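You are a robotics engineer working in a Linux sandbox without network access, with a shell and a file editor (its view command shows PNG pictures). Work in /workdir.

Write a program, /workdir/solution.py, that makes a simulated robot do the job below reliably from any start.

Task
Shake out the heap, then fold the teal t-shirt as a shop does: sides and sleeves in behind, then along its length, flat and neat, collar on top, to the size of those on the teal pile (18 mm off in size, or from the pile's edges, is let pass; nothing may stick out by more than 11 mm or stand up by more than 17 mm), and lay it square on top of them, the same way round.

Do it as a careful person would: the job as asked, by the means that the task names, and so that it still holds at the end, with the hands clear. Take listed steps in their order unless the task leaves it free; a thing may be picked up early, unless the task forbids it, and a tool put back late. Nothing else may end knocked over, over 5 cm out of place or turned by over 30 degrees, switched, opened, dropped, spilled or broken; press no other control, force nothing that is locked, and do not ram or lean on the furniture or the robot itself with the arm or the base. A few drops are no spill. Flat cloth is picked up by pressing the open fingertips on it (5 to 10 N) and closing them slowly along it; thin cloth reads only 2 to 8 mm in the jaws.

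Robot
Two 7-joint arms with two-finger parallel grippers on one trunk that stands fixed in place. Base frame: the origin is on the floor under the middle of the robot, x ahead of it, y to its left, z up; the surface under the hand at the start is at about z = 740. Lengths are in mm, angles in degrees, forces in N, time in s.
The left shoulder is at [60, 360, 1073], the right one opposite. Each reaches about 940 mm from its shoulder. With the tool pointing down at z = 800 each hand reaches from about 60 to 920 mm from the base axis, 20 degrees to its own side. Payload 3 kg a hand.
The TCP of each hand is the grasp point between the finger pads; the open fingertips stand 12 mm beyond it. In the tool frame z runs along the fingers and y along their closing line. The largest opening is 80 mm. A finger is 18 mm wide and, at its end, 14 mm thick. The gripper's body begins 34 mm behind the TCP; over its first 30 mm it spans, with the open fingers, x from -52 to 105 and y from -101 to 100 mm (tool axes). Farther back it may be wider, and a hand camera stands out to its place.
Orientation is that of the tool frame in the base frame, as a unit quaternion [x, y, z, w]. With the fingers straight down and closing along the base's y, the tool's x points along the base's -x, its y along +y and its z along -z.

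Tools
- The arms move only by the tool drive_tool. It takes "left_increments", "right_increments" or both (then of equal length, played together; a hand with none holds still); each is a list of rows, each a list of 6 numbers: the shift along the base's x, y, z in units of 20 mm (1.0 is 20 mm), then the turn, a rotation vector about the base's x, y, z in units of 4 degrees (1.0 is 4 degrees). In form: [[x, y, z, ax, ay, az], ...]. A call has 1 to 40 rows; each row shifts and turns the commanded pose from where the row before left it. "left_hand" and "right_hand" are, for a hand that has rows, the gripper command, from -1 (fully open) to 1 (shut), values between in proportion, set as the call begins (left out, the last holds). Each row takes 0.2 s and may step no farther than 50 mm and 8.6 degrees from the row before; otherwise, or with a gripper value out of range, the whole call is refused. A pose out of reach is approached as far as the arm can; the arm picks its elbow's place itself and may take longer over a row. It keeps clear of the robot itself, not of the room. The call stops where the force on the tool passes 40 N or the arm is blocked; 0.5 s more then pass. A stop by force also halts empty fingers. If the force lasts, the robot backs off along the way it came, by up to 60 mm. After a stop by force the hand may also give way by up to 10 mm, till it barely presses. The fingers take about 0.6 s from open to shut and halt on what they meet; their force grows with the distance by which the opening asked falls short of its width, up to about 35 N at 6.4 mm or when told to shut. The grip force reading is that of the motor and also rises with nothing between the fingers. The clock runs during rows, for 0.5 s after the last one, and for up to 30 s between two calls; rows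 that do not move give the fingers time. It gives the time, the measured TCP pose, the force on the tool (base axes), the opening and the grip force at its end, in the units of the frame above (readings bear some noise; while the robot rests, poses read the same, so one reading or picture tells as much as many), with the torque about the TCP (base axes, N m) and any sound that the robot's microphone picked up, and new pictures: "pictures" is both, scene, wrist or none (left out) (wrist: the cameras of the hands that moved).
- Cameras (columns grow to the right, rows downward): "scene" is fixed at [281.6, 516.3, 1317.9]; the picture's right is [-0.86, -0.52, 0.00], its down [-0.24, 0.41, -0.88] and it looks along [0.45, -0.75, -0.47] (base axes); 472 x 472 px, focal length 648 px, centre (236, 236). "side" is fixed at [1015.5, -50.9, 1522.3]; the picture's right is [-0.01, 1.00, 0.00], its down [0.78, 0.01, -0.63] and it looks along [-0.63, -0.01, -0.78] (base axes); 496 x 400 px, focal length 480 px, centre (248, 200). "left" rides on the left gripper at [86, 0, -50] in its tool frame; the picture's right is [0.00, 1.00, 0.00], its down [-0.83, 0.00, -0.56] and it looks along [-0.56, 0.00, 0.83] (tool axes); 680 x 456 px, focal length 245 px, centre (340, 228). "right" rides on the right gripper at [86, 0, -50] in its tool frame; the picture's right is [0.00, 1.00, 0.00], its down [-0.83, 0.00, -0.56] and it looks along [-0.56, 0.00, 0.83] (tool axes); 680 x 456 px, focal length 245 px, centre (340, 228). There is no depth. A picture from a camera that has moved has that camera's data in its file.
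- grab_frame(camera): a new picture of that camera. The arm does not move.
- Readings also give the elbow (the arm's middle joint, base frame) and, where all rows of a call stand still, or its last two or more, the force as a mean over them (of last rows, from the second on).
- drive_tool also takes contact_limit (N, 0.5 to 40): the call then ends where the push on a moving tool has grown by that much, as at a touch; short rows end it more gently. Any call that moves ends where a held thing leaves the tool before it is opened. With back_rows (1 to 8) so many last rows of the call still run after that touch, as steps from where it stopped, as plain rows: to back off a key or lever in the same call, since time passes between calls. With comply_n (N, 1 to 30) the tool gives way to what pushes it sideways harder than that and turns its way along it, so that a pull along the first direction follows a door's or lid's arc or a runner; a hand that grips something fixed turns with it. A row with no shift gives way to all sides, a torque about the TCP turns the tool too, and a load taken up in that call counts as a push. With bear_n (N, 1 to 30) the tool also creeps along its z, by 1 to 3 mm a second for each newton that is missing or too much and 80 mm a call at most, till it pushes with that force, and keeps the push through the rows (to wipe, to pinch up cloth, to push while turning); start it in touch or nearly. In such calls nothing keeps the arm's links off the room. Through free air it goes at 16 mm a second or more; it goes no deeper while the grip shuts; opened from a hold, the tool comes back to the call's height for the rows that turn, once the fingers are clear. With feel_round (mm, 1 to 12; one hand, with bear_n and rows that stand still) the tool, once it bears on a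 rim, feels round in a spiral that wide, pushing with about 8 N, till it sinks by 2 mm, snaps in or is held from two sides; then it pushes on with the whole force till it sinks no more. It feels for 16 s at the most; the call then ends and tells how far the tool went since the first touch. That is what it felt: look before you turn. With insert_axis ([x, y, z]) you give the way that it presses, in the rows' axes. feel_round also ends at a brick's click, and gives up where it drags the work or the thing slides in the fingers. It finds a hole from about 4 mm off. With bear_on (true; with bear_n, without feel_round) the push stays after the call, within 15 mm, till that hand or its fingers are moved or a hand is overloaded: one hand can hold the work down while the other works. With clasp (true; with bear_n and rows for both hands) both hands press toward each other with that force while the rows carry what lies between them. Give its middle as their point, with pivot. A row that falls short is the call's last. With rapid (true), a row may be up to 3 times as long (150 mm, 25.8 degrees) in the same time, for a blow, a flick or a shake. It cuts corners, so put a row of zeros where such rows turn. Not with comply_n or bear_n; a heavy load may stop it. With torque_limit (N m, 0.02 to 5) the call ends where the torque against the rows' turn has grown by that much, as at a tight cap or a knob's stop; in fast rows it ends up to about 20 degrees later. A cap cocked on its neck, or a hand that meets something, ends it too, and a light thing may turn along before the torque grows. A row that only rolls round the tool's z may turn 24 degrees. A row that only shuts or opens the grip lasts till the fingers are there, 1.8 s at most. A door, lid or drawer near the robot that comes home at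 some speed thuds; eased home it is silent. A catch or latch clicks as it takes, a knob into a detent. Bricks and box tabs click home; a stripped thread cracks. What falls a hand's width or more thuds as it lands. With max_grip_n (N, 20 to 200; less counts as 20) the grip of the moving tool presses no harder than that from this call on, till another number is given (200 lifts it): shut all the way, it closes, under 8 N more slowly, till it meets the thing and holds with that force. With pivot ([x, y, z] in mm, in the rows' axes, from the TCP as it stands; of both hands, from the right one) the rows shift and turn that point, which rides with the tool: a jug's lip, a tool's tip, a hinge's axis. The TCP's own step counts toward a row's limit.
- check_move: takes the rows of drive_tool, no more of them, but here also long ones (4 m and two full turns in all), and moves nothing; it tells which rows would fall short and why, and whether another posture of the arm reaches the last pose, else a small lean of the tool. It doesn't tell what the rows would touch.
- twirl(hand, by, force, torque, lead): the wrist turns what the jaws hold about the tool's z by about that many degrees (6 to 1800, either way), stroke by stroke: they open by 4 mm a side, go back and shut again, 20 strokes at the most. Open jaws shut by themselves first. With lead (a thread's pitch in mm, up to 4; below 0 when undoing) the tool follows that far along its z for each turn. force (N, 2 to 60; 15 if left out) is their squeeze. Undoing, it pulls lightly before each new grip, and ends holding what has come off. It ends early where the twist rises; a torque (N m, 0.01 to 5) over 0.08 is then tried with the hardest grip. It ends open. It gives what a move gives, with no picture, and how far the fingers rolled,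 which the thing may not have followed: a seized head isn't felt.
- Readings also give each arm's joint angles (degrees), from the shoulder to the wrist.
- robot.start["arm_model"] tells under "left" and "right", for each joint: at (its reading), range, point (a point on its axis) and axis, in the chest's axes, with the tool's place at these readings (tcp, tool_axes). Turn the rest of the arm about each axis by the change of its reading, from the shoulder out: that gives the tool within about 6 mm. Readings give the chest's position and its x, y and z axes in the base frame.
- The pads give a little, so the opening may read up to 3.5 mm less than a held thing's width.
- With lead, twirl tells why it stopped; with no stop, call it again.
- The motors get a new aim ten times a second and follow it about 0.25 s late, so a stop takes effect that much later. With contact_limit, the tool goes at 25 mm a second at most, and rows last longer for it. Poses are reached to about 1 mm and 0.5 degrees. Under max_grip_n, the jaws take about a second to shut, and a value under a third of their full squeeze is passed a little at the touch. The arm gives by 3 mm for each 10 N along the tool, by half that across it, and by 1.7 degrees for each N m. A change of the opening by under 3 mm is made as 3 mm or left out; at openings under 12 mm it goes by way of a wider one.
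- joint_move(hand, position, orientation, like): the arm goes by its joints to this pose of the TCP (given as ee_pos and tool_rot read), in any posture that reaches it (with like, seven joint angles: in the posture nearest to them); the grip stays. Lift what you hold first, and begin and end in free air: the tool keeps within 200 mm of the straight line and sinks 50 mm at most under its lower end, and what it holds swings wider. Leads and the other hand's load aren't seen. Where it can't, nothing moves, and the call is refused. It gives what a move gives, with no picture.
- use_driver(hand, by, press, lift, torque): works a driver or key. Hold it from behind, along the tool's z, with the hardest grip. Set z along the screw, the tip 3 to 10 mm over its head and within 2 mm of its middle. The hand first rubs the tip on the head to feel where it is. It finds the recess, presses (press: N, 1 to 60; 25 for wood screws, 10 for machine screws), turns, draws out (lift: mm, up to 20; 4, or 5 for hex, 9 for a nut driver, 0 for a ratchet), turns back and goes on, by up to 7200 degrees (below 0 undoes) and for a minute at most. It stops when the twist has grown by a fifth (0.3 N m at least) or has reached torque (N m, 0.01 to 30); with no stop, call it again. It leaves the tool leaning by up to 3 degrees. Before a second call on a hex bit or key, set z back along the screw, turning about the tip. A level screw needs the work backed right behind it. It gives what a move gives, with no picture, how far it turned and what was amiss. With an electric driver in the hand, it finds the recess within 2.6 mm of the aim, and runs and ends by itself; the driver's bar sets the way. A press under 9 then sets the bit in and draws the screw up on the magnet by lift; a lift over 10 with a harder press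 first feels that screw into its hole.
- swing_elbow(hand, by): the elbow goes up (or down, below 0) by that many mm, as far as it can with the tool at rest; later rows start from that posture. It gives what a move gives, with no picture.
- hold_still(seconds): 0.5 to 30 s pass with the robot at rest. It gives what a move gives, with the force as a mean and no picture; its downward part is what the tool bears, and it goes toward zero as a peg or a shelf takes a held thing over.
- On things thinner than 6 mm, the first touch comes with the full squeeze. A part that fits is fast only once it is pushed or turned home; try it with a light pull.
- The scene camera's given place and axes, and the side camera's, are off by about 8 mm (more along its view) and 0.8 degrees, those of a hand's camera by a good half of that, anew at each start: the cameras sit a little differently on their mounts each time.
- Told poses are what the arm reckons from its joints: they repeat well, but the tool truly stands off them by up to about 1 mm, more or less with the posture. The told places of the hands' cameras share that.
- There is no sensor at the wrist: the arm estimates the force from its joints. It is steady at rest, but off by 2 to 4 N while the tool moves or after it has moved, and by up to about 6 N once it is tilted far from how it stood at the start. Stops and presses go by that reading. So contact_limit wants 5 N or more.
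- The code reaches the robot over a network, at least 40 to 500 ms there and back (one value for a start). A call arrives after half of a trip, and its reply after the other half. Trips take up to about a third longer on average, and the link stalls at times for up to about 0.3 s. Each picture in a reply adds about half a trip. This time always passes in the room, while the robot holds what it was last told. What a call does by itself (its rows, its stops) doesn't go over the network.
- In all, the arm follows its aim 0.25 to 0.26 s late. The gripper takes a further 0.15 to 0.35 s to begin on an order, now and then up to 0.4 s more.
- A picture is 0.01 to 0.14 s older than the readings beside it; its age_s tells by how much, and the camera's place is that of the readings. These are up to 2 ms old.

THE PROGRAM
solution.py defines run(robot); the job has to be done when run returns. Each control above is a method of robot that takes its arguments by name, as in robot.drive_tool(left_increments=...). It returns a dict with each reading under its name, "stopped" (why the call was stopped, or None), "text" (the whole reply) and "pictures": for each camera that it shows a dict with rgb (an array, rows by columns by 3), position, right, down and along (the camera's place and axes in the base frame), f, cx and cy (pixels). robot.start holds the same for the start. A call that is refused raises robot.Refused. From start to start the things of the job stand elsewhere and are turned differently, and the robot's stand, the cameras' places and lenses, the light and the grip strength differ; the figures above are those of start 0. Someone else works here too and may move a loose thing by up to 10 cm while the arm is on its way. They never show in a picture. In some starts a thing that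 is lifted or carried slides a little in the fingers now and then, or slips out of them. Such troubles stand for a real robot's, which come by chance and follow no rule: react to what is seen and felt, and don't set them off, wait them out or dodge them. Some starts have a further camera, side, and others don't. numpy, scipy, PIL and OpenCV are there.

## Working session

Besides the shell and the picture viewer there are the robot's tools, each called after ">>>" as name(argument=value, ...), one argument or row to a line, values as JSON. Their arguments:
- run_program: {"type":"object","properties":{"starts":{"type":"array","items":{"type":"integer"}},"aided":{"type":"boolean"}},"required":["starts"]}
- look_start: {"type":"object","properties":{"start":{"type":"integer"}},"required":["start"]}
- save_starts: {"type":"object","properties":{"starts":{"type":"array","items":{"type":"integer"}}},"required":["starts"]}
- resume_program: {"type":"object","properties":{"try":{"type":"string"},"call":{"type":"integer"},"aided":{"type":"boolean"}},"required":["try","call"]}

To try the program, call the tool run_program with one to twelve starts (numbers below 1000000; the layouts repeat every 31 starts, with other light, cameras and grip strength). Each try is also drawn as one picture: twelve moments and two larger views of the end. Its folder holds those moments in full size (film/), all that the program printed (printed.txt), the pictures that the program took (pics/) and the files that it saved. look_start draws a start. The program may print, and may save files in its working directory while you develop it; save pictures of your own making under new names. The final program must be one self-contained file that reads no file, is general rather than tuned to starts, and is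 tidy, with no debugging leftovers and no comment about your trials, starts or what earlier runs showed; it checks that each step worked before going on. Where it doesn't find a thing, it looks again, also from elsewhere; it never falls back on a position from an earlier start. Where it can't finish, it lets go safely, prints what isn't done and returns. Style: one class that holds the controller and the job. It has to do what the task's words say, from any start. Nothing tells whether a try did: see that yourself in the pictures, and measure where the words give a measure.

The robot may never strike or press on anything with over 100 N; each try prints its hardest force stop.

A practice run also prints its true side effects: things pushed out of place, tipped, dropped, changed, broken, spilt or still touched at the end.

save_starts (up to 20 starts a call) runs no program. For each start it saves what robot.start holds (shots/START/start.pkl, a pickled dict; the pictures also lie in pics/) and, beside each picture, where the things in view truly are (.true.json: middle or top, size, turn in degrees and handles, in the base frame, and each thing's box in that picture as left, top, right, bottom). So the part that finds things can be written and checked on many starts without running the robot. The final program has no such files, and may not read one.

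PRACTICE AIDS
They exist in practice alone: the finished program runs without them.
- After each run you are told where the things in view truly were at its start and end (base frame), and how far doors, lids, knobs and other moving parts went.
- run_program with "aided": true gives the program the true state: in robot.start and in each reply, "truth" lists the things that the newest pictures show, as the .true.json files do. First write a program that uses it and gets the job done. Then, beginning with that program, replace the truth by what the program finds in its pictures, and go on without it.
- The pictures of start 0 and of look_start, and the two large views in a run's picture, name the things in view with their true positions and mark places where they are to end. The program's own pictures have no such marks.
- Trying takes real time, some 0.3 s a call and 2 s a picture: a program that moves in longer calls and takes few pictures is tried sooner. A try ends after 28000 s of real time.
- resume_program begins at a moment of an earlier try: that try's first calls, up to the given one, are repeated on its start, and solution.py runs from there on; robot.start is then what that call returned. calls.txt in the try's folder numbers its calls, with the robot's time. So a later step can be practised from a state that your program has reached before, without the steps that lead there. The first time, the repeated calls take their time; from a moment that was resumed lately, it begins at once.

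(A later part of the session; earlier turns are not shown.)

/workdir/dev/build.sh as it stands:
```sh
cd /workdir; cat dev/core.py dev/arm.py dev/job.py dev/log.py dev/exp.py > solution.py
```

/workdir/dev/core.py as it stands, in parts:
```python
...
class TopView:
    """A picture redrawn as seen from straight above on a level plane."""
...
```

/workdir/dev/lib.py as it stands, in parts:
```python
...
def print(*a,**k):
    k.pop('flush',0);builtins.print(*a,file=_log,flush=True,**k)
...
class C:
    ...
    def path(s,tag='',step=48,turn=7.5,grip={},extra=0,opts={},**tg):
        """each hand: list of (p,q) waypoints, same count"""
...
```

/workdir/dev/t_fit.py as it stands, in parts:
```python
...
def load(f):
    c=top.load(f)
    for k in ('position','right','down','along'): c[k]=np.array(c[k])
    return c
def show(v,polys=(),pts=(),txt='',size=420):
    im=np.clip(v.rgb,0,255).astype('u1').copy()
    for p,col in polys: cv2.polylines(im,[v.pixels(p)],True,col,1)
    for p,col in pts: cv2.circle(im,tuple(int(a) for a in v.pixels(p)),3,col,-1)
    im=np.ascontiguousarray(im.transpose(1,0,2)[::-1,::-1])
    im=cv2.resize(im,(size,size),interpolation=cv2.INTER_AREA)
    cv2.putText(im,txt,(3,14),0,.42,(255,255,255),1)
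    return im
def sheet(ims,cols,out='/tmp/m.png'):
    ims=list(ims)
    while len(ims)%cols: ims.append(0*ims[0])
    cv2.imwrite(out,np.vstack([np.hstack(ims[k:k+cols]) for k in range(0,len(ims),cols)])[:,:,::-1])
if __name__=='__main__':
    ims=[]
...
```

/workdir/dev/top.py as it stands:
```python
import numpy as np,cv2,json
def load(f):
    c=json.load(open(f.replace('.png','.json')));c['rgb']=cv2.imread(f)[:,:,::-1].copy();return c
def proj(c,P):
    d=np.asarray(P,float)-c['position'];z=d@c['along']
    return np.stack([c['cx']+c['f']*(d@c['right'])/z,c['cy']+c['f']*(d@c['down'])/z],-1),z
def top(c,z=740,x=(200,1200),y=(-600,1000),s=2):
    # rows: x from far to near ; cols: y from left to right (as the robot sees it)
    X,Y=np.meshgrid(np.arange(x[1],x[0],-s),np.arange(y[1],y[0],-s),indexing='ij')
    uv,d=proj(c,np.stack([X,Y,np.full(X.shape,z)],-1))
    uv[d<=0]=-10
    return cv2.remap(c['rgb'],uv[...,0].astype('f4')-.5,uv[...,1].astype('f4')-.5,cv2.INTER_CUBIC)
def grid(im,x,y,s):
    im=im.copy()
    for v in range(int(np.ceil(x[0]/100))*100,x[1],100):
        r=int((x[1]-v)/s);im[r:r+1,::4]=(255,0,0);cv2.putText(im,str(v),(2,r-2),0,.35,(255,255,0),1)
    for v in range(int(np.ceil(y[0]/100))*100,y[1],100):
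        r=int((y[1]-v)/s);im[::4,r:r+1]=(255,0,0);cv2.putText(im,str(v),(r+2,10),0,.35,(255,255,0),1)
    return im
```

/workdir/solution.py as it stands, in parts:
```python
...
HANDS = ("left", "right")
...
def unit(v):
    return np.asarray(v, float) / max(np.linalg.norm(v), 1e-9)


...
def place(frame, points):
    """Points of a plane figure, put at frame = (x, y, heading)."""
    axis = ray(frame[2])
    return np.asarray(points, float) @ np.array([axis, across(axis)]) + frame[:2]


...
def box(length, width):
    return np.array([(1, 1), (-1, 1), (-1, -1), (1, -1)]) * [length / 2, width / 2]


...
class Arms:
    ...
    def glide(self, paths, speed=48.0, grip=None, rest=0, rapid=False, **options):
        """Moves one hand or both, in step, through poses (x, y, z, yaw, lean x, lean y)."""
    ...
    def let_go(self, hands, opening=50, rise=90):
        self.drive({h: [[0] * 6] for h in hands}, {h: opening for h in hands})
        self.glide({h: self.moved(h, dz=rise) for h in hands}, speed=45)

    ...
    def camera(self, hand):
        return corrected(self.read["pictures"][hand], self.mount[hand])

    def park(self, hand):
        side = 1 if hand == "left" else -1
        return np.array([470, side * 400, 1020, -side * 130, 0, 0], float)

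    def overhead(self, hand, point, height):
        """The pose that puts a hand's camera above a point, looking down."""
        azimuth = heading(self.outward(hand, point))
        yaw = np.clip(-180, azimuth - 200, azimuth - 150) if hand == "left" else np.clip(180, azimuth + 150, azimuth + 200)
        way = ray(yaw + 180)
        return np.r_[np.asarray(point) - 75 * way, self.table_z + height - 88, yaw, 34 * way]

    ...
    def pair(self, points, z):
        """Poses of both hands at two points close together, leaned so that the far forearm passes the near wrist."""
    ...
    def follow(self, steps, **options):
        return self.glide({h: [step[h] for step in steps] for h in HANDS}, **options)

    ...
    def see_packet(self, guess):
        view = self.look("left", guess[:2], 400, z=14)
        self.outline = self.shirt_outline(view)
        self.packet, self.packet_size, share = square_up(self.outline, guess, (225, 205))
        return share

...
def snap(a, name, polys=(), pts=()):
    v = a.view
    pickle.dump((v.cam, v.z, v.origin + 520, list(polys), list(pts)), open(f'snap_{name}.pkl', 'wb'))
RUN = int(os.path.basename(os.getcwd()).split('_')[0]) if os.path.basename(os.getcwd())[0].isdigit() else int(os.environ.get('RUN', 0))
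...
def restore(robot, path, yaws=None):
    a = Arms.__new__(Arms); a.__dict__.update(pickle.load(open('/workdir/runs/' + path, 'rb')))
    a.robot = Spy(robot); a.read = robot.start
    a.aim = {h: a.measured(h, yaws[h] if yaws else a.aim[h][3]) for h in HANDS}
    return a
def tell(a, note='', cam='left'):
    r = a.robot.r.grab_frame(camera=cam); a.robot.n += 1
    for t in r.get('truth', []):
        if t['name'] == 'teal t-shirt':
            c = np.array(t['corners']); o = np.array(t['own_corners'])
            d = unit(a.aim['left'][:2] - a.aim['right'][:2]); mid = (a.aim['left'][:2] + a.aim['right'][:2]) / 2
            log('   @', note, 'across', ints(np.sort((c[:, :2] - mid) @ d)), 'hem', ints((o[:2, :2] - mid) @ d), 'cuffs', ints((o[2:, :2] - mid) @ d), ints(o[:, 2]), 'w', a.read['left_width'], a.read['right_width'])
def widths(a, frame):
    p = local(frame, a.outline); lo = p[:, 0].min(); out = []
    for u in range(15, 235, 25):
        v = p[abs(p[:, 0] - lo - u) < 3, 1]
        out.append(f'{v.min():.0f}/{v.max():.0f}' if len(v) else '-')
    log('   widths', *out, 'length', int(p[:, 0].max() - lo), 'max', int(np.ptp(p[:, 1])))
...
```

```bash
cd /workdir; sed -n 170,299p dev/job_012.py; cat dev/snaps.py; ls runs | head -100
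```

```text
        self.face_up = any(cv2.pointPolygonTest(self.outline.astype("f4"), tuple(p), False) > 0 for _, p in view.prints())
        return np.mean(self.miss < 10)

    def spot(self, point, within=130):
        """Where a point of the pattern lies, going by the part of the outline round it; also the heading there."""
        model = trace(self.shape)
        weights = np.exp(-(np.linalg.norm(model[0] - point, axis=1) / within) ** 2) + 0.004
        frame = settle(model, self.outline, self.frame, (30, 20, 12, 8, 8), weights)[0]
        return place(frame, point), frame[2]

    def lay(self, ends, way, height, base, tension=0, shakes=0, lead=0):
        """Lifts what the hands hold, and lays it down in a direction until they stand at their ends (x, y, yaw)."""
        middle = np.mean([end[:2] for end in ends.values()], axis=0)

        def pose(h, back, z, lean, pull):
            p = ends[h][:2] + unit(ends[h][:2] - middle) * pull / 2
            return np.r_[p - back * way, base + z, ends[h][2], -lean * way]

        run = height - 8 + lead
        low = bool(self.aim[next(iter(ends))][2] < base + 100)
        self.glide({h: [self.moved(h, dz=25)] * low + [pose(h, run, height, 0, tension)] for h in ends}, speed=(25, 48)[not low:], rest=0 if shakes else 3)
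        if shakes:
            self.glide({h: self.moved(h, dz=30) for h in ends})
            self.shake(list(ends), shakes)
        self.glide({h: [pose(h, run * 0.4 + 8, height * 0.4 + 13, self.LEAN, tension), pose(h, 22, 30, self.LEAN, tension), pose(h, 14, 22, self.LEAN, 0)] for h in ends}, speed=(42, 30, 14))

    def spread(self, s):
        held = {"left": np.array([60, s * 128]), "right": np.array([462, s * 158])}
        self.pinch({"left": self.grip_pose("left", self.spot(held["left"])[0], self.frame[2] + 90, 90)}, 44)
        turn = (self.work[2] - self.frame[2] + 180) % 360 - 180
        ends = {h: np.r_[place(self.work, held[h]), self.aim[h][3] + turn] for h in HANDS}
        self.glide({h: self.moved(h, dz=120) for h in HANDS})
        lean, self.LEAN = self.LEAN, 0
        self.lay(ends, across(ray(self.work[2])), 420, self.table_z, 14, 2, 25)
        self.LEAN = lean
        self.let_go(HANDS, 50)

    # ---- folding ----

    OPEN = 44
    LEAN = 0
    TENSION = 8
    INSET = 14

    def fold_near(self, crease):
        held = {"left": (46, -crease), "right": (464, -crease)}
        spots = {h: self.spot(held[h]) for h in HANDS}
        poses = {h: self.grip_pose(h, point, turn + 90, 20) for h, (point, turn) in spots.items()}
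        self.pinch(poses, self.OPEN)
        ends = {h: np.r_[place(self.strip, held[h]), poses[h][3] + (self.strip[2] - spots[h][1] + 180) % 360 - 180] for h in HANDS}
        self.lay(ends, -across(ray(self.strip[2])), 385, self.table_z, self.TENSION, 1, 30)
        self.let_go(HANDS, 34, 70)

    def side_line(self, v, first=60, last=450):
        """The frame of the straight line through a folded side."""
        p = local(self.frame, trace(self.outline, 3.0)[0])
        p = p[(abs(p[:, 1] - v) < 45) & (p[:, 0] > first) & (p[:, 0] < last)]
        slope, offset = np.polyfit(p[:, 0], p[:, 1], 1)
        return np.r_[place(self.frame, (0, offset)), self.frame[2] + np.degrees(np.arctan(slope))]

    def fold_far(self, crease, width):
        line = self.side_line(-crease)
        points = {h: place(line, (local(line, self.spot((u, crease))[0])[0], width)) for h, u in (("left", 46), ("right", 464))}
        way = across(ray(line[2]))
        poses = {h: self.grip_pose(h, points[h], heading(way), 20) for h in HANDS}
        self.pinch(poses, self.OPEN)
        self.lay({h: np.r_[points[h], poses[h][3]] for h in HANDS}, way, 188, self.table_z, self.TENSION)
        self.let_go(HANDS, 34, 70)

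    def fold_length(self, crease, goal, base):
        """Folds the strip in half, and lays it with the middle of the fold at a goal (x, y, heading of the collar)."""
        frame = (self.side_line(-crease) + self.side_line(crease)) / 2
        p = local(frame, self.outline)
        u = (p[:, 0].min() + np.median(p[(p[:, 0] > p[:, 0].max() - 30) & (abs(p[:, 1]) < 80), 0])) / 2 + 2
        v = p[abs(p[:, 0] - u) < 20, 1]
        sides = {"right": v.max() - 12, "left": v.min() + 12}
        up = np.array([0, 0, 1, 0, 0, 0])
        self.glide({"left": np.r_[place(frame, (u, sides["left"])), self.table_z + 150, wrapped(frame[2] + 90), 0, 0]}, rapid=True, speed=90)
        for lean, twist, roll in ((12, 0, 0), (16, 0, 0), (16, 6, 2), (17, 12, 3), (18, 18, 5)):
            poses = {}
            for h, side in (("left", -1), ("right", 1)):
                yaw = wrapped(frame[2] + 90) + side * twist
                way = ray(yaw)
                for tilt in [lean] if h == "left" else range(30):
                    pose = self.touching(place(frame, (u, sides[h])), yaw + 90 + 90 * side, tilt * way + side * roll * across(way))
                    if self.stretch(h, pose) < 712:
                        break
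                poses[h] = pose
            ok = self.reaches({h: [p + 90 * up, p + 4 * up] for h, p in poses.items()})
            log("third", lean, twist, roll, ok, poses)
            if ok:
                break
        self.pinch(poses, self.OPEN + 8, thick=8)
        turn = wrapped(goal[2] + 180 - frame[2])
        start = {h: self.aim[h].copy() for h in HANDS}
        middle = np.mean([p[:2] for p in start.values()], axis=0)
        back = -self.outward("right", middle)
        square = {"left": wrapped(frame[2] + 90), "right": wrapped(frame[2] + 90) + 180}

        def swung(h, part, z, shift, upright):
            p = place(np.r_[middle + shift * back, turn * part], start[h][:2] - middle)
            return np.r_[p, start[h][2] + z, square[h] + turn * part, start[h][4:] * (1 - upright)]

        self.glide({h: [swung(h, *step) for step in ((0, 25, 0, 0), (0.08, 150, 15, 0), (0.22, 265, 40, 0.2), (0.5, 270, 60, 1), (0.75, 270, 70, 1), (1, 270, 80, 1))] for h in HANDS}, speed=(25, 45, 45, 45, 45, 45))
        ends = {h: np.r_[place(goal, (0, -sides[h])), square[h] + turn] for h in HANDS}
        self.lay(ends, -ray(goal[2]), 258, base + 6, 4)
        self.let_go(HANDS, 40, 80)

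    def touching(self, point, yaw, lean):
        """The pose in which the fingertips touch the table at a point."""
        angle = np.radians(np.linalg.norm(lean))
        return np.r_[point - 12 * np.sin(angle) * unit(lean), self.table_z + 12 * np.cos(angle) + 6 * np.sin(angle), yaw, lean]

    def see_packet(self, guess):
        view = self.look("left", guess[:2], 400, z=12)
        self.outline = self.shirt_outline(view)
        self.packet, self.packet_size, share = square_up(self.outline, guess, (230, 205))
        return share

    def transfer(self):
        way = -ray(self.packet[2])
        point = place(self.packet, (-self.packet_size[0] / 2 + self.INSET, 0))
        pose = self.grip_pose("right", point, self.packet[2], 0)
        self.glide({"left": self.park("left")}, rapid=True, speed=100)
        self.pinch({"right": pose}, self.OPEN + 8, thick=14)
        turn = (self.pile[2] - self.packet[2] + 180) % 360 - 180
        self.glide({"right": [self.moved("right", dz=25), np.r_[point - 180 * way, self.table_z + 290, pose[3], 0, 0]]}, speed=(25, 45))
        end = place(self.pile, (-self.packet_size[0] / 2 + self.INSET - 5, 0))
        self.lay({"right": np.r_[end, pose[3] + turn]}, -ray(self.pile[2]), 255, self.pile_z + 8)
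        self.let_go(["right"], 40, 80)
import sys,pickle,os; sys.path.insert(0,'/workdir/dev')
from t_fit import *
run,names,cols,size=sys.argv[1],sys.argv[2].split(','),int(sys.argv[3]),int(sys.argv[4])
half=float(sys.argv[5]) if len(sys.argv)>5 else 320
only=sys.argv[6].split(',') if len(sys.argv)>6 else None
ims=[]
for d in sorted(glob.glob(f'/workdir/runs/{run}_*'),key=lambda d:int(d.split('start')[-1].split('_')[0])):
    st=d.split('start')[-1]
    if only and st not in only: continue
    for n in (names if names!=['all'] else [f.split('snap_')[-1][:-4] for f in sorted(glob.glob(d+'/snap_*.pkl'))]):
        fs=sorted(glob.glob(f'{d}/snap_{n}.pkl'))
        if not fs: ims.append(np.zeros((size,size,3),'u1'));continue
        cam,z,c,polys,pts=pickle.load(open(fs[-1],'rb'))
        v=TopView(cam,z,c,half,2*half/size)
        ims.append(show(v,[(p,col) for p,col in zip(polys,[(255,0,0),(255,255,0),(255,0,255),(0,0,255)]*3)],[(p,(255,0,255)) for p in pts],f'{st} {fs[-1].split("snap_")[-1][:-4]}',size))
sheet(ims,cols)
002_start0
003_start0
003_start1
003_start2
004_start0
004_start1
004_start2
004_start3
004_start5
004_start6
005_start1
005_start12
005_start15
005_start32
005_start43
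005_start46
005_start63
005_start74
005_start77
006_start13
006_start18
006_start2
006_start7
007_start16
008_start1
008_start3
008_start32
008_start34
008_start35
008_start39
008_start4
008_start63
008_start65
008_start66
008_start70
008_start8
009_start0
009_start1
009_start31
009_start32
009_start35
009_start39
009_start4
009_start62
009_start63
009_start66
009_start70
009_start8
010_start0
010_start1
010_start31
010_start32
010_start35
010_start39
010_start4
010_start62
010_start63
010_start66
010_start70
010_start8
011_start1
011_start125
011_start156
011_start32
011_start63
011_start94
012_start0
012_start16
012_start18
012_start31
012_start35
012_start4
012_start47
012_start49
012_start62
012_start66
012_start78
012_start80
013_start1
013_start101
013_start125
013_start132
013_start156
013_start163
013_start32
013_start39
013_start63
013_start70
013_start8
013_start94
014_start1
014_start125
014_start127
014_start156
014_start158
014_start3
014_start32
014_start34
014_start63
014_start65
```

View /workdir/start0/pics/000_side.png

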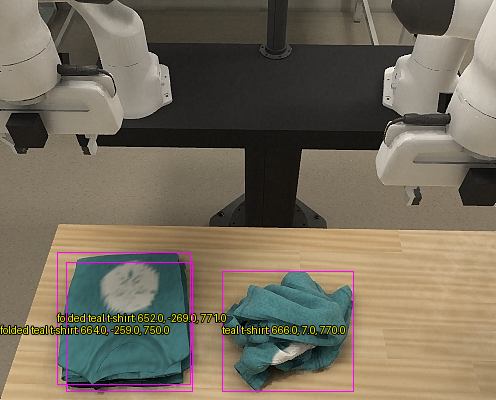

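```bash
cd /workdir; ls runs | tail -8; cat runs/017_*/log.txt | cut -c1-250; cat runs/018_*/log.txt | cut -c1-250; cat start0/pics/000_side.true.json 2>/dev/null | head -60; ls start0/pics
```

```text
014_start63
014_start65
014_start94
014_start96
015_start63
016_start63
017_start63
018_start63
#1 follow r10 t=150.7 (2.8/13) l:[358, 265, 1030] F[0, -1, -2] w4.5 r:[539, 260, 1030] F[-1, 1, -1] w6.2
   @ slow lift across [-114, -106, 105, 117] hem [81, -76] cuffs [8, 11] [793, 795, 864, 856] w 4.5 6.2
#3 follow r2 t=152.3 (1.6/5) l:[372, 264, 1031] F[0, 0, -3] w4.5 r:[524, 260, 1031] F[1, 2, -2] w6.2
   @ slack 30 across [-109, -97, 95, 105] hem [68, -72] cuffs [11, -1] [794, 796, 860, 854] w 4.5 6.2
#5 follow r2 t=154.0 (1.7/5) l:[358, 264, 1030] F[1, -2, -3] w4.5 r:[538, 260, 1030] F[0, 2, -1] w6.2
   @ back across [-113, -106, 107, 114] hem [83, -77] cuffs [8, 9] [793, 795, 863, 853] w 4.5 6.2
#7 follow r4 t=155.8 (1.8/6) l:[359, 264, 1031] F[0, -2, -2] w4.5 r:[538, 260, 1031] F[-1, 3, 0] w6.1
     ! left hand out of reach, approached as far as the arm can: row 3 (row 3: joint 2, 4 at its end (1 is at the shoulder); short by 1.0 mm and 5.0 degrees)
   @ roll in 20 across [-103, -99, 90, 104] hem [66, -70] cuffs [13, -1] [795, 800, 872, 861] w 4.5 6.1
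#9 follow r3 t=157.7 (1.9/6) l:[357, 264, 1030] F[2, 0, -3] w4.5 r:[539, 260, 1030] F[1, 1, 1] w6.1
   @ back across [-117, -107, 107, 113] hem [86, -79] cuffs [4, 13] [791, 794, 862, 850] w 4.5 6.1
#11 follow r13 t=162.3 (4.6/20) l:[450, 153, 1030] F[0, -3, -2] w4.2 r:[446, -28, 1029] F[0, 1, 0] w6.1
   @ turned across [-116, -110, 115, 131] hem [111, -81] cuffs [2, 35] [791, 794, 860, 841] w 4.2 6.1
#13 follow r13 t=166.0 (3.7/16) l:[358, 264, 1030] F[1, -2, -2] w4.0 r:[539, 260, 1029] F[-1, 0, -1] w6.1
   @ turned back across [-126, -113, 107, 124] hem [90, -85] cuffs [-3, 19] [790, 793, 858, 845] w 4.0 6.1
#15 follow r2 t=167.7 (1.7/6) l:[357, 264, 1120] F[0, -1, -1] w4.0 r:[539, 260, 1120] F[1, 1, 0] w6.1
#16 shake r2 t=169.2 (1.5/6) l:[358, 264, 1120] F[2, 0, -3] w4.0 r:[540, 260, 1120] F[0, 2, 0] w6.1
   @ shaken across [-128, -118, 107, 123] hem [89, -92] cuffs [-10, 19] [880, 883, 945, 935] w 4.0 6.1
#18 follow r5 t=171.5 (2.3/6) l:[351, 264, 1030] F[2, 0, -2] w4.0 r:[546, 260, 1029] F[-1, 2, -1] w6.1
   @ tension 14 across [-125, -116, 108, 130] hem [96, -90] cuffs [-10, 24] [790, 793, 858, 845] w 4.0 6.1
#20 follow/finish r11 t=175.0 (3.5/16) l:[358, 29, 780] F[0, 2, 1] w3.8 r:[539, 25, 780] F[0, 2, 0] w6.1
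#21 let_go/finish r1 t=177.1 (2.1/9) l:[358, 29, 780] F[1, -1, 0] w50.4 r:[539, 26, 780] F[0, 2, 0] w50.2
#22 let_go/finish r2 t=178.4 (1.3/5) l:[358, 30, 860] F[1, 0, -2] w50.4 r:[539, 25, 860] F[-1, 3, -1] w50.2
#23 look/see_packet r9 t=181.1 (2.7/3) l:[372, 139, 1052] F[1, 1, -1] w80.0 r:[470, -400, 1019] F[0, 2, 0] w80.0
      C [315, 213, 759] [347, 12, 747] [547, 5, 759] [572, 215, 767] [203, 200]
      T [356, 216, 750] [536, 220, 756] [455, 182, 750] [430, 178, 751] n [445, 236, 742] 0.31 779.0 
   widths -107/97 -114/100 -116/103 -118/110 -120/116 -126/122 -130/128 -134/133 -131/118 length 244 max 267
#1 follow r4 t=149.8 (1.9/10) l:[357, 265, 1030] F[-1, -2, -2] w4.5 r:[539, 260, 1030] F[-1, 1, -1] w6.2
   @ fast lift across [-114, -108, 96, 118] hem [81, -78] cuffs [9, 8] [792, 795, 864, 853] w 4.5 6.2
#3 follow/finish r11 t=153.2 (3.4/17) l:[358, 30, 780] F[1, 0, 0] w4.5 r:[539, 25, 781] F[-2, 4, 0] w6.2
#4 let_go/finish r1 t=155.0 (1.8/8) l:[358, 30, 780] F[1, -2, -1] w49.9 r:[539, 25, 781] F[-2, 4, 0] w50.6
#5 let_go/finish r2 t=156.2 (1.2/5) l:[358, 29, 860] F[0, -2, -1] w49.9 r:[539, 24, 860] F[-1, 2, 0] w50.6
#6 look/see_packet r9 t=159.0 (2.8/3) l:[372, 140, 1052] F[1, 0, -2] w79.8 r:[470, -399, 1021] F[1, 1, 0] w80.0
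      C [312, 213, 758] [348, 9, 753] [548, -1, 759] [563, 224, 760] [207, 200]
      T [361, 224, 744] [527, 224, 748] [439, 173, 749] [437, 170, 745] n [441, 239, 742] 0.31 777.0 
   widths -109/97 -112/100 -110/102 -113/108 -116/115 -118/121 -120/126 -125/132 -122/127 length 249 max 256
000_left.json
000_left.png
000_right.json
000_right.png
000_scene.json
000_scene.png
000_side.json
000_side.png
```

```bash
cd /workdir; ls runs/018_*; ls runs/018_*/film; ls runs/017_*/pics; python3 dev/snaps.py 018 5 1 700 200
```

```text
calls.txt
film
film.png
log.txt
pics
printed.txt
snap_5.pkl
solution.py
00_147s.png
01_147s.png
02_147s.png
03_155s.png
04_155s.png
05_155s.png
06_155s.png
07_155s.png
08_155s.png
09_159s.png
10_159s.png
11_159s.png
082_left.json
082_left.png
084_left.json
084_left.png
086_left.json
086_left.png
089_left.json
089_left.png
091_left.json
091_left.png
093_left.json
093_left.png
096_left.json
096_left.png
099_left.json
099_left.png
101_left.json
101_left.png
106_left.json
106_left.png
106_right.json
106_right.png
```

View /tmp/m.png

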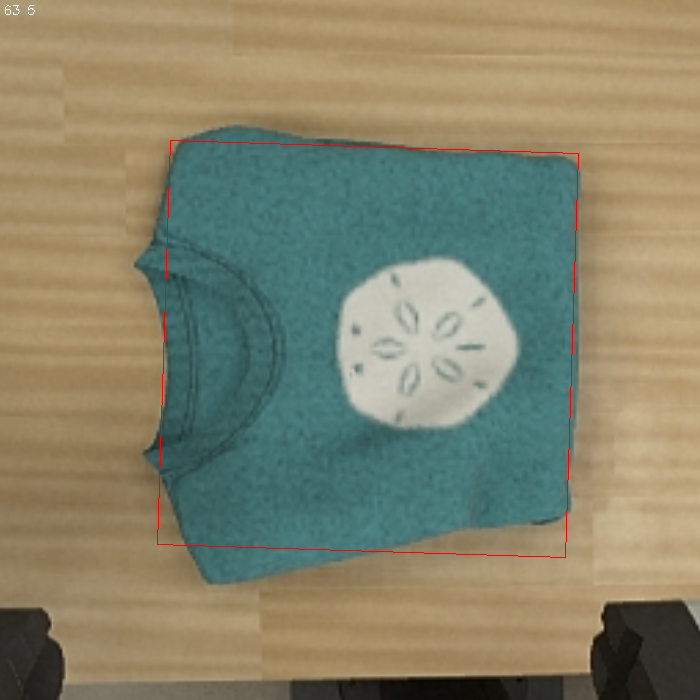

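View /workdir/runs/018_start63/film.png

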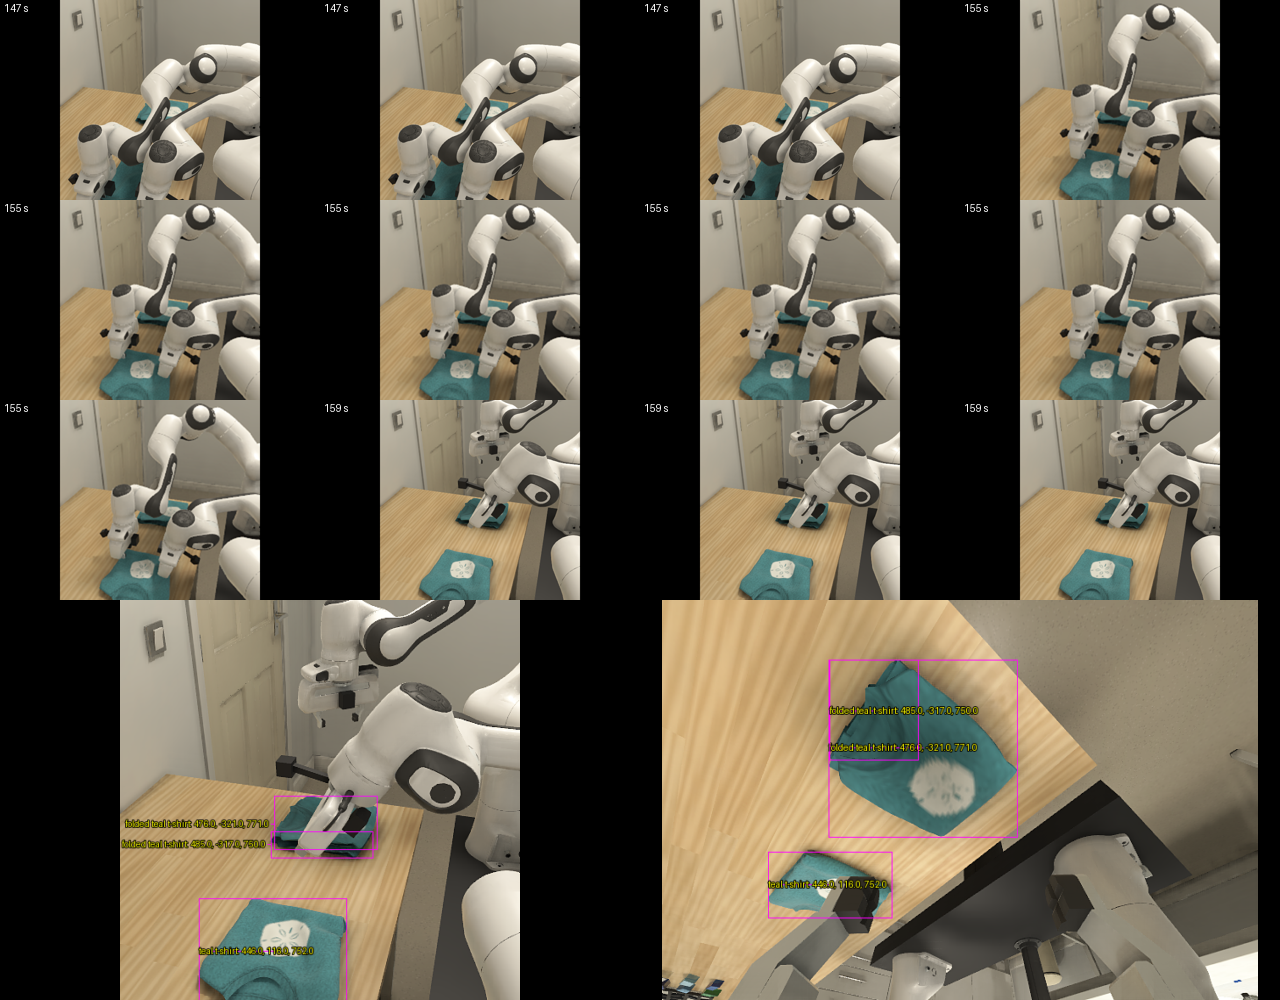

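```bash
cd /workdir; cat > dev/exp.py <<'EOF'
def run(robot):
    a = restore(robot, '014_start94/state_4.pkl', {'left': 0, 'right': 180})
    pts = {h: a.aim[h][:2].copy() for h in HANDS}
    mid = (pts['left'] + pts['right']) / 2
    def step(d, z, pull=0, turn=0, roll=0, dx=0):
        poses = a.pair({h: place(np.r_[mid - [-dx, d], turn], p - mid + unit(p - mid) * pull / 2) for h, p in pts.items()}, 740 + z)
        m = (poses['left'][:2] + poses['right'][:2]) / 2
        return {h: p + np.r_[0, 0, 0, 0, roll * unit(m - p[:2])] for h, p in poses.items()}
    def finish(pull=0, roll=0):
        a.follow([step(0, 250, pull, 0, roll, 60), step(140, 112, pull, 0, roll, 60), step(225, 48, pull, 0, roll, 60), step(235, 40, 0, 0, 0, 60)], speed=(42, 42, 30, 14))
        a.let_go(HANDS, 50, 80)
        q = a.see_packet(np.r_[508, 140, 90.]); widths(a, np.r_[508, 140, 90.]); snap(a, '5', [place(a.packet, box(*a.packet_size))])
    pull, roll = [(0, 25), (-36, 0), (-20, 30), (-60, 15)][RUN - 19]
    a.follow([step(0, 60), step(0, 180, pull, 0, roll, 20), step(0, 290, pull, 0, roll, 60)], speed=32, rest=1); tell(a, 'lift')
    finish(pull, roll)
EOF
sh dev/build.sh; python3 -c "import ast;ast.parse(open('solution.py').read())"
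```

```text
(no output)
```

>>> resume_program(
  try="013_start63",
  call=58,
  aided=true,
)

```text
start 63: the program ran to its end; ended at 160 s after 6 calls; force stops 0; side effects: none; picture: runs/019_start63/film.png
truly, at the start (base frame, mm): teal t-shirt middle [431.0, -31.0, 770.0], its own corners (two of the hem, then the upper outer ends) [[354.0, -8.0, 742.0], [419.0, -59.0, 745.0], [416.0, -116.0, 741.0], [379.0, 60.0, 741.0]], the middle of its top edge [529.0, -60.0, 749.0], 18% lying open; folded teal t-shirt middle [476.0, -321.0, 771.0], turned -90.0 degrees; folded teal t-shirt middle [485.0, -317.0, 750.0], turned -92.0 degrees
truly, at the end (base frame, mm): teal t-shirt middle [507.0, 114.0, 753.0], its own corners (two of the hem, then the upper outer ends) [[435.0, 219.0, 747.0], [566.0, 208.0, 757.0], [511.0, 171.0, 750.0], [505.0, 160.0, 745.0]], the middle of its top edge [503.0, 238.0, 742.0], 30% lying open; folded teal t-shirt middle [476.0, -321.0, 771.0], turned -90.0 degrees; folded teal t-shirt middle [485.0, -317.0, 750.0], turned -92.0 degrees
```

>>> resume_program(
  try="013_start63",
  call=58,
  aided=true,
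)

```text
start 63: the program ran to its end; ended at 159 s after 6 calls; force stops 0; side effects: none; picture: runs/020_start63/film.png
truly, at the start (base frame, mm): teal t-shirt middle [431.0, -31.0, 770.0], its own corners (two of the hem, then the upper outer ends) [[354.0, -8.0, 742.0], [419.0, -59.0, 745.0], [416.0, -116.0, 741.0], [379.0, 60.0, 741.0]], the middle of its top edge [529.0, -60.0, 749.0], 18% lying open; folded teal t-shirt middle [476.0, -321.0, 771.0], turned -90.0 degrees; folded teal t-shirt middle [485.0, -317.0, 750.0], turned -92.0 degrees
truly, at the end (base frame, mm): teal t-shirt middle [499.0, 259.0, 773.0], its own corners (two of the hem, then the upper outer ends) [[443.0, 216.0, 741.0], [595.0, 258.0, 741.0], [494.0, 258.0, 751.0], [480.0, 238.0, 754.0]], the middle of its top edge [505.0, 296.0, 741.0], 17% lying open; folded teal t-shirt middle [476.0, -321.0, 771.0], turned -90.0 degrees; folded teal t-shirt middle [485.0, -317.0, 750.0], turned -92.0 degrees
```

>>> resume_program(
  try="013_start63",
  call=58,
  aided=true,
)

```text
start 63: the program ran to its end; ended at 161 s after 6 calls; force stops 0; side effects: none; picture: runs/021_start63/film.png
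truly, at the start (base frame, mm): teal t-shirt middle [431.0, -31.0, 770.0], its own corners (two of the hem, then the upper outer ends) [[354.0, -8.0, 742.0], [419.0, -59.0, 745.0], [416.0, -116.0, 741.0], [379.0, 60.0, 741.0]], the middle of its top edge [529.0, -60.0, 749.0], 18% lying open; folded teal t-shirt middle [476.0, -321.0, 771.0], turned -90.0 degrees; folded teal t-shirt middle [485.0, -317.0, 750.0], turned -92.0 degrees
truly, at the end (base frame, mm): teal t-shirt middle [505.0, 112.0, 755.0], its own corners (two of the hem, then the upper outer ends) [[439.0, 215.0, 746.0], [558.0, 216.0, 748.0], [487.0, 172.0, 759.0], [509.0, 162.0, 748.0]], the middle of its top edge [500.0, 235.0, 742.0], 29% lying open; folded teal t-shirt middle [476.0, -321.0, 771.0], turned -90.0 degrees; folded teal t-shirt middle [485.0, -317.0, 750.0], turned -92.0 degrees
```

>>> resume_program(
  try="013_start63",
  call=58,
  aided=true,
)

```text
start 63: the program ran to its end; ended at 161 s after 6 calls; force stops 0; side effects: none; picture: runs/022_start63/film.png
truly, at the start (base frame, mm): teal t-shirt middle [431.0, -31.0, 770.0], its own corners (two of the hem, then the upper outer ends) [[354.0, -8.0, 742.0], [419.0, -59.0, 745.0], [416.0, -116.0, 741.0], [379.0, 60.0, 741.0]], the middle of its top edge [529.0, -60.0, 749.0], 18% lying open; folded teal t-shirt middle [476.0, -321.0, 771.0], turned -90.0 degrees; folded teal t-shirt middle [485.0, -317.0, 750.0], turned -92.0 degrees
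truly, at the end (base frame, mm): teal t-shirt middle [506.0, 110.0, 755.0], its own corners (two of the hem, then the upper outer ends) [[458.0, 208.0, 746.0], [558.0, 217.0, 745.0], [484.0, 170.0, 766.0], [516.0, 160.0, 748.0]], the middle of its top edge [499.0, 236.0, 742.0], 29% lying open; folded teal t-shirt middle [476.0, -321.0, 771.0], turned -90.0 degrees; folded teal t-shirt middle [485.0, -317.0, 750.0], turned -92.0 degrees
```

```bash
cd /workdir; for r in 019 020 021 022; do echo == $r; grep -E "@|widths|!| T " runs/${r}_*/log.txt | cut -c1-220; done
cat > dev/multi.py <<'EOF'
import sys,pickle,os; sys.path.insert(0,'/workdir/dev')
from t_fit import *
runs,names,cols,size,half=sys.argv[1].split(','),sys.argv[2].split(','),int(sys.argv[3]),int(sys.argv[4]),float(sys.argv[5])
ims=[]
for run in runs:
  for d in sorted(glob.glob(f'/workdir/runs/{run}_*')):
    for n in names:
        f=f'{d}/snap_{n}.pkl'
        if not os.path.exists(f): ims.append(np.zeros((size,size,3),'u1'));continue
        cam,z,c,polys,pts=pickle.load(open(f,'rb'))
        v=TopView(cam,z,c,half,2*half/size)
        ims.append(show(v,[(p,col) for p,col in zip(polys,[(255,0,0),(255,255,0),(255,0,255),(0,0,255)]*3)],[(p,(255,0,255)) for p in pts],f'{os.path.basename(d)} {n}',size))
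sheet(ims,cols)
EOF
python3 dev/multi.py 019,020,021,022 5 2 500 190
```

```text
== 019
   @ lift across [-106, -99, 91, 106] hem [64, -57] cuffs [6, 2] [798, 799, 867, 865] w 4.5 6.1
      T [435, 219, 747] [566, 208, 757] [511, 171, 750] [505, 160, 745] n [503, 238, 742] 0.3 776.0 
   widths -110/96 -108/97 -108/100 -110/104 -113/110 -116/116 -118/121 -120/122 -120/121 length 246 max 244
== 020
     ! left hand out of reach, approached as far as the arm can: row 7 (row 7: the arm would meet the other arm; short by 16.0 mm and 0.0 degrees)
   @ lift across [-110, -107, 90, 97] hem [47, -82] cuffs [8, -14] [742, 743, 802, 793] w 4.5 6.2
     ! left hand out of reach, approached as far as the arm can: row 1 (row 1: the arm would meet the other arm; short by 31.0 mm and 1.0 degrees)
      T [443, 216, 741] [595, 258, 741] [494, 258, 751] [480, 238, 754] n [505, 296, 741] 0.17 836.0 
   widths -50/114 -106/122 -105/117 -116/126 -108/132 -99/-9 -81/-59 - - length 165 max 249
== 021
   @ lift across [-101, -85, 77, 93] hem [58, -47] cuffs [24, 1] [803, 799, 874, 866] w 4.5 6.1
      T [439, 215, 746] [558, 216, 748] [487, 172, 759] [509, 162, 748] n [500, 235, 742] 0.29 782.0 
   widths -107/96 -106/94 -107/97 -107/103 -108/110 -110/118 -112/122 -113/122 -110/116 length 244 max 237
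== 022
   @ lift across [-96, -73, 59, 80] hem [43, -43] cuffs [21, -14] [801, 797, 874, 858] w 4.5 6.1
      T [458, 208, 746] [558, 217, 745] [484, 170, 766] [516, 160, 748] n [499, 236, 742] 0.29 779.0 
   widths -107/94 -106/92 -104/94 -104/98 -106/103 -107/108 -107/109 -107/112 -107/110 length 252 max 219
```

View /tmp/m.png

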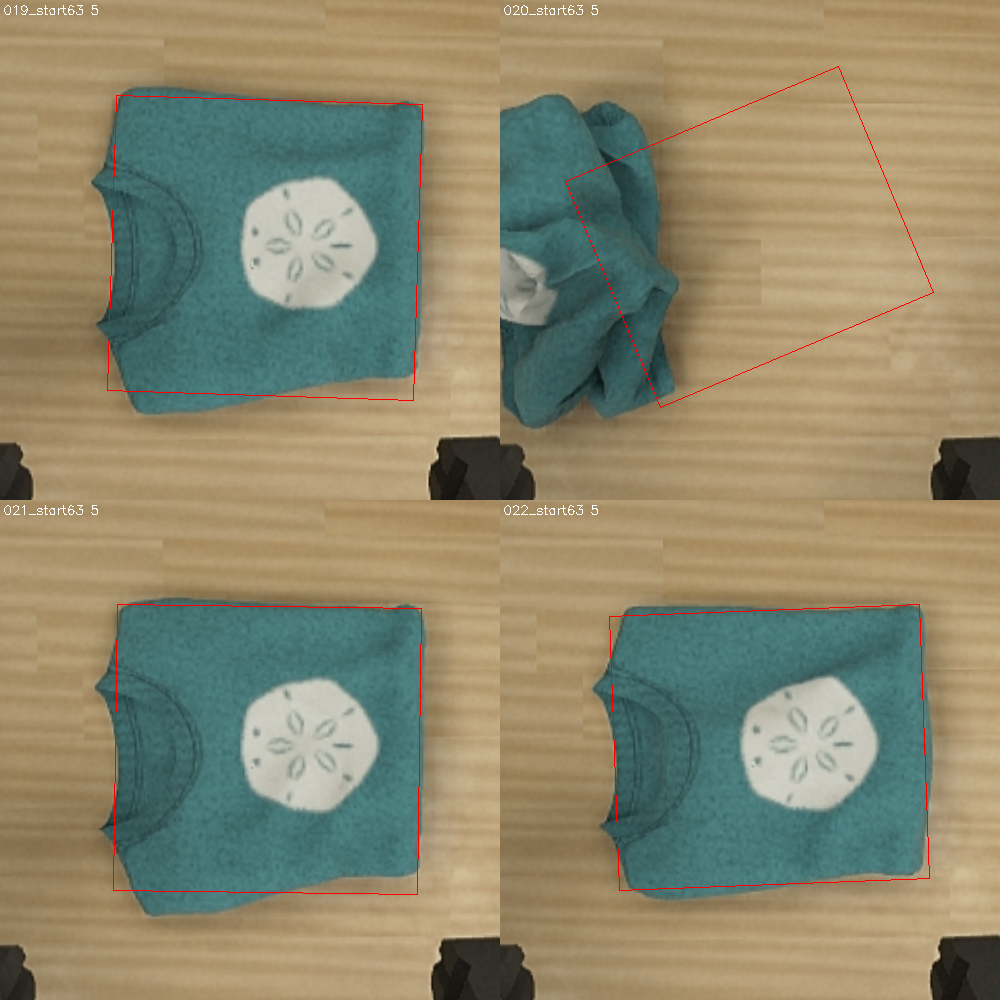

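```bash
cd /workdir; cat >> dev/log.py <<'EOF'
def scan(a, name, centre, z=0, hand='left', height=260):
    cams = []
    for d in ((-50, 0), (0, 55), (50, 0), (0, -55)):
        a.glide({hand: a.overhead(hand, np.asarray(centre[:2]) + d, height + z)}, rapid=True, speed=100, rest=2, pictures="wrist")
        cams.append(a.camera(hand))
    pickle.dump((cams, np.asarray(centre[:2]), 740 + z), open(f'scan_{name}.pkl', 'wb'))
EOF
cat > dev/hmap.py <<'EOF'
import sys,pickle,os; sys.path.insert(0,'/workdir/dev')
from t_fit import *
def hmap(path, half=165, step=1.0):
    cams,c,z0=pickle.load(open(path,'rb'))
    zs=np.arange(z0-8,z0+62,1.0); sc=[]
    for z in zs:
        g=[]
        for cam in cams:
            v=TopView(cam,z,c,half,step).rgb[...,1]
            v=cv2.GaussianBlur(v,(0,0),0.8)-cv2.GaussianBlur(v,(0,0),4)
            g.append(v/np.sqrt(cv2.GaussianBlur(v*v,(0,0),4)+0.3))
        m=sum(g)
        sc.append(cv2.GaussianBlur(m*m-sum(v*v for v in g),(0,0),4.5)/(len(g)*(len(g)-1)))
    sc=np.array(sc); return zs[sc.argmax(0)]-z0, sc.max(0), TopView(cams[0],z0+22,c,half,step)
if __name__=='__main__':
    ims=[]
    for f in sys.argv[2:]:
        for p in sorted(glob.glob(f'/workdir/runs/{f.split(":")[0]}*/scan_{f.split(":")[1]}.pkl')):
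            h,s,v=hmap(p)
            col=cv2.applyColorMap(np.clip(h/45*255,0,255).astype('u1'),cv2.COLORMAP_JET)[...,::-1].copy()
            col[s<0.12]//=3
            col=np.ascontiguousarray(col.transpose(1,0,2)[::-1,::-1]); H=h.T[::-1,::-1]
            col=cv2.resize(col,None,fx=1.5,fy=1.5)
            for i in range(15,330,30):
                for j in range(15,330,30):
                    if H[i,j]>3: cv2.putText(col,str(int(H[i,j])),(int(j*1.5)-8,int(i*1.5)+4),0,0.4,(0,0,0),1)
            cv2.putText(col,p.split('runs/')[1],(3,12),0,0.45,(255,255,255),1)
            m=cv2.erode(v.teal,np.ones((15,15),'u1'))>0
            print(p.split('runs/')[1],np.percentile(h[m&(s>0.15)],[5,25,50,75,90,99]))
            ims.append(col)
    sheet(ims,int(sys.argv[1]))
EOF
cat > dev/exp.py <<'EOF'
def run(robot):
    a = restore(robot, '014_start94/state_4.pkl', {'left': 0, 'right': 180})
    pts = {h: a.aim[h][:2].copy() for h in HANDS}
    mid = (pts['left'] + pts['right']) / 2
    def step(d, z, pull=0, turn=0, roll=0, dx=0):
        poses = a.pair({h: place(np.r_[mid - [-dx, d], turn], p - mid + unit(p - mid) * pull / 2) for h, p in pts.items()}, 740 + z)
        m = (poses['left'][:2] + poses['right'][:2]) / 2
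        return {h: p + np.r_[0, 0, 0, 0, roll * unit(m - p[:2])] for h, p in poses.items()}
    def finish(pull=0, roll=0):
        a.follow([step(0, 250, pull, 0, roll, 60), step(140, 112, pull, 0, roll, 60), step(225, 48, pull, 0, roll, 60), step(235, 40, 0, 0, 0, 60)], speed=(42, 42, 30, 14))
        a.let_go(HANDS, 50, 80)
        q = a.see_packet(np.r_[508, 140, 90.]); widths(a, np.r_[508, 140, 90.]); snap(a, '5', [place(a.packet, box(*a.packet_size))])
    pull, roll = -60, 15
    a.follow([step(0, 60), step(0, 180, pull, 0, roll, 20), step(0, 290, pull, 0, roll, 60)], speed=32, rest=1); tell(a, 'lift')
    finish(pull, roll)
    scan(a, 'a', a.packet)
    for u, v in ((-95, 45), (-95, -45), (-40, 45), (-40, -45), (40, 45), (40, -45)):
        p = place(a.packet, (u, v))
        a.glide({'left': [np.r_[p, 830, -90, 0, 0], np.r_[p, 785, -90, 0, 0], np.r_[p, 759, -90, 0, 0]]}, speed=(48, 45, 14), grip={'left': 50}, rest=1)
        a.glide({'left': np.r_[p, 830, -90, 0, 0]}, speed=35)
    q = a.see_packet(np.r_[508, 140, 90.]); widths(a, np.r_[508, 140, 90.]); snap(a, '6', [place(a.packet, box(*a.packet_size))])
    scan(a, 'b', a.packet)
    a.glide({'left': a.park('left')}, rapid=True, speed=100)
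    scan(a, 'p', a.pile, 21, 'right')
EOF
sh dev/build.sh; python3 -c "import ast;ast.parse(open('solution.py').read())"
```

```text
(no output)
```

>>> resume_program(
  try="013_start63",
  call=58,
  aided=true,
)

```text
start 63: the program ran to its end; ended at 206 s after 32 calls; force stops 0; side effects: none; picture: runs/023_start63/film.png
truly, at the start (base frame, mm): teal t-shirt middle [431.0, -31.0, 770.0], its own corners (two of the hem, then the upper outer ends) [[354.0, -8.0, 742.0], [419.0, -59.0, 745.0], [416.0, -116.0, 741.0], [379.0, 60.0, 741.0]], the middle of its top edge [529.0, -60.0, 749.0], 18% lying open; folded teal t-shirt middle [476.0, -321.0, 771.0], turned -90.0 degrees; folded teal t-shirt middle [485.0, -317.0, 750.0], turned -92.0 degrees
truly, at the end (base frame, mm): teal t-shirt middle [505.0, 110.0, 751.0], its own corners (two of the hem, then the upper outer ends) [[455.0, 211.0, 746.0], [556.0, 218.0, 743.0], [479.0, 166.0, 760.0], [517.0, 166.0, 745.0]], the middle of its top edge [501.0, 238.0, 742.0], 30% lying open; folded teal t-shirt middle [476.0, -321.0, 771.0], turned -90.0 degrees; folded teal t-shirt middle [485.0, -317.0, 750.0], turned -92.0 degrees
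```

```bash
cd /workdir; cut -c1-200 runs/023_*/log.txt | grep -v " C " ; python3 dev/hmap.py 3 023:a 023:b 023:p
```

```text
#1 follow r11 t=150.8 (2.9/17) l:[448, 264, 1030] F[1, -2, -2] w4.5 r:[569, 261, 1030] F[-1, 1, 0] w6.1
   @ lift across [-87, -73, 61, 80] hem [43, -42] cuffs [21, -14] [801, 797, 874, 859] w 4.5 6.1
#3 follow/finish r13 t=154.7 (3.9/20) l:[418, 29, 780] F[1, -2, 0] w4.5 r:[598, 26, 781] F[0, 3, 1] w6.1
#4 let_go/finish r1 t=156.3 (1.6/9) l:[418, 29, 780] F[1, -3, 0] w49.8 r:[598, 26, 781] F[0, 2, 0] w50.4
#5 let_go/finish r2 t=157.4 (1.1/4) l:[418, 29, 860] F[2, 0, -3] w49.9 r:[599, 25, 860] F[1, 2, 0] w50.4
#6 look/see_packet r9 t=160.1 (2.7/3) l:[433, 140, 1052] F[1, -1, -1] w79.8 r:[470, -400, 1020] F[0, 1, 0] w80.0
      T [456, 210, 745] [554, 218, 744] [480, 166, 766] [517, 167, 752] n [499, 236, 742] 0.29 778.0 
   widths -107/94 -104/94 -104/97 -102/102 -104/104 -106/108 -106/110 -106/114 -106/112 length 249 max 220
#7 scan r4 t=162.0 (1.9/1) l:[383, 126, 912] F[2, 0, -1] w79.8
      T [456, 210, 745] [554, 218, 744] [480, 166, 766] [517, 167, 752] n [499, 236, 742] 0.29 778.0 
#8 scan r3 t=163.8 (1.8/1) l:[433, 180, 912] F[3, 0, -3] w79.8
      T [456, 210, 745] [554, 218, 744] [480, 166, 766] [517, 167, 752] n [499, 236, 742] 0.29 778.0 
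#9 scan r3 t=165.3 (1.5/1) l:[483, 126, 912] F[0, -1, -2] w79.8
      T [456, 210, 745] [554, 218, 744] [480, 166, 766] [517, 167, 752] n [499, 236, 742] 0.29 778.0 
#10 scan r3 t=166.8 (1.5/1) l:[433, 74, 912] F[2, 0, -2] w79.8
      T [456, 210, 745] [554, 218, 744] [480, 166, 766] [517, 167, 752] n [499, 236, 742] 0.29 778.0 
#11 _run_code r16 t=170.9 (4.1/6) l:[467, 28, 761] F[0, -2, 3] w49.8
#12 _run_code r3 t=172.5 (1.6/6) l:[466, 28, 831] F[1, -1, 0] w49.9
#13 _run_code r6 t=174.5 (2.0/5) l:[557, 31, 761] F[0, -1, 4] w49.8
#14 _run_code r3 t=175.8 (1.3/5) l:[556, 32, 831] F[0, -2, -2] w49.9
#15 _run_code r7 t=178.0 (2.2/6) l:[465, 83, 762] F[-1, -1, 4] w49.8
#16 _run_code r3 t=179.3 (1.3/6) l:[464, 84, 830] F[1, 0, -4] w49.9
#17 _run_code r6 t=181.3 (2.0/6) l:[555, 87, 761] F[-1, -2, 4] w49.8
#18 _run_code r3 t=182.6 (1.3/5) l:[554, 86, 831] F[2, 0, -1] w49.9
#19 _run_code r7 t=184.8 (2.2/6) l:[462, 164, 762] F[-1, 0, 6] w49.8
#20 _run_code r3 t=186.2 (1.4/5) l:[462, 163, 831] F[0, -2, -3] w49.9
#21 _run_code r6 t=188.2 (2.0/5) l:[553, 166, 762] F[1, 1, 3] w49.9
#22 _run_code r3 t=189.5 (1.3/5) l:[552, 167, 831] F[0, -2, -2] w49.9
#23 look/see_packet r5 t=191.3 (1.8/2) l:[433, 140, 1053] F[0, 0, -2] w79.8 r:[469, -399, 1020] F[0, 2, -1] w80.0
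      T [455, 211, 746] [556, 218, 743] [479, 166, 760] [517, 166, 745] n [501, 238, 742] 0.3 769.0 
   widths -104/95 -104/97 -104/100 -104/103 -106/106 -107/110 -108/114 -110/115 -110/115 length 253 max 226
#24 scan r4 t=193.2 (1.9/1) l:[383, 125, 913] F[1, -1, -1] w79.8
      T [455, 211, 746] [556, 218, 743] [479, 166, 760] [517, 166, 745] n [501, 238, 742] 0.3 769.0 
#25 scan r3 t=194.8 (1.6/1) l:[433, 179, 913] F[0, 1, -2] w79.8
      T [455, 211, 746] [556, 218, 743] [479, 166, 760] [517, 166, 745] n [501, 238, 742] 0.3 769.0 
#26 scan r3 t=196.3 (1.5/2) l:[483, 124, 913] F[0, 1, -2] w79.8
      T [455, 211, 746] [556, 218, 743] [479, 166, 760] [517, 166, 745] n [501, 238, 742] 0.3 769.0 
#27 scan r3 t=197.8 (1.5/2) l:[434, 73, 913] F[0, 0, 0] w79.8
      T [455, 211, 746] [556, 218, 743] [479, 166, 760] [517, 166, 745] n [501, 238, 742] 0.3 769.0 
#28 _run_code r4 t=199.5 (1.7/1) l:[470, 400, 1021] F[0, -3, -2] w79.8
#29 scan r5 t=200.8 (1.3/2) r:[404, -356, 971] F[1, 3, 2] w80.0
     ! right hand out of reach, approached as far as the arm can: row 2 (row 2: the arm would meet the robot's body; short by 17.0 mm and 6.0 degrees)
      T [455, 211, 746] [556, 218, 743] [479, 166, 760] [517, 166, 745] n [501, 238, 742] 0.3 769.0 
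#30 scan r4 t=202.3 (1.5/2) r:[403, -322, 957] F[0, 2, 2] w80.0
     ! right hand out of reach, approached as far as the arm can: row 1 (row 1: the arm would meet the robot's body; short by 12.0 mm and 3.0 degrees)
      T [455, 211, 746] [556, 218, 743] [479, 166, 760] [517, 166, 745] n [501, 238, 742] 0.3 769.0 
#31 scan r3 t=204.2 (1.9/2) r:[453, -322, 933] F[2, 2, 1] w80.0
      T [455, 211, 746] [556, 218, 743] [479, 166, 760] [517, 166, 745] n [501, 238, 742] 0.3 769.0 
#32 scan r3 t=205.8 (1.6/2) r:[402, -377, 933] F[0, 3, 0] w80.0
      T [455, 211, 746] [556, 218, 743] [479, 166, 760] [517, 166, 745] n [501, 238, 742] 0.3 769.0 
023_start63/scan_a.pkl [11. 19. 23. 28. 31. 37.]
023_start63/scan_b.pkl [10. 15. 18. 20. 22. 27.]
023_start63/scan_p.pkl [ 4. 13. 16. 19. 23. 59.]
```

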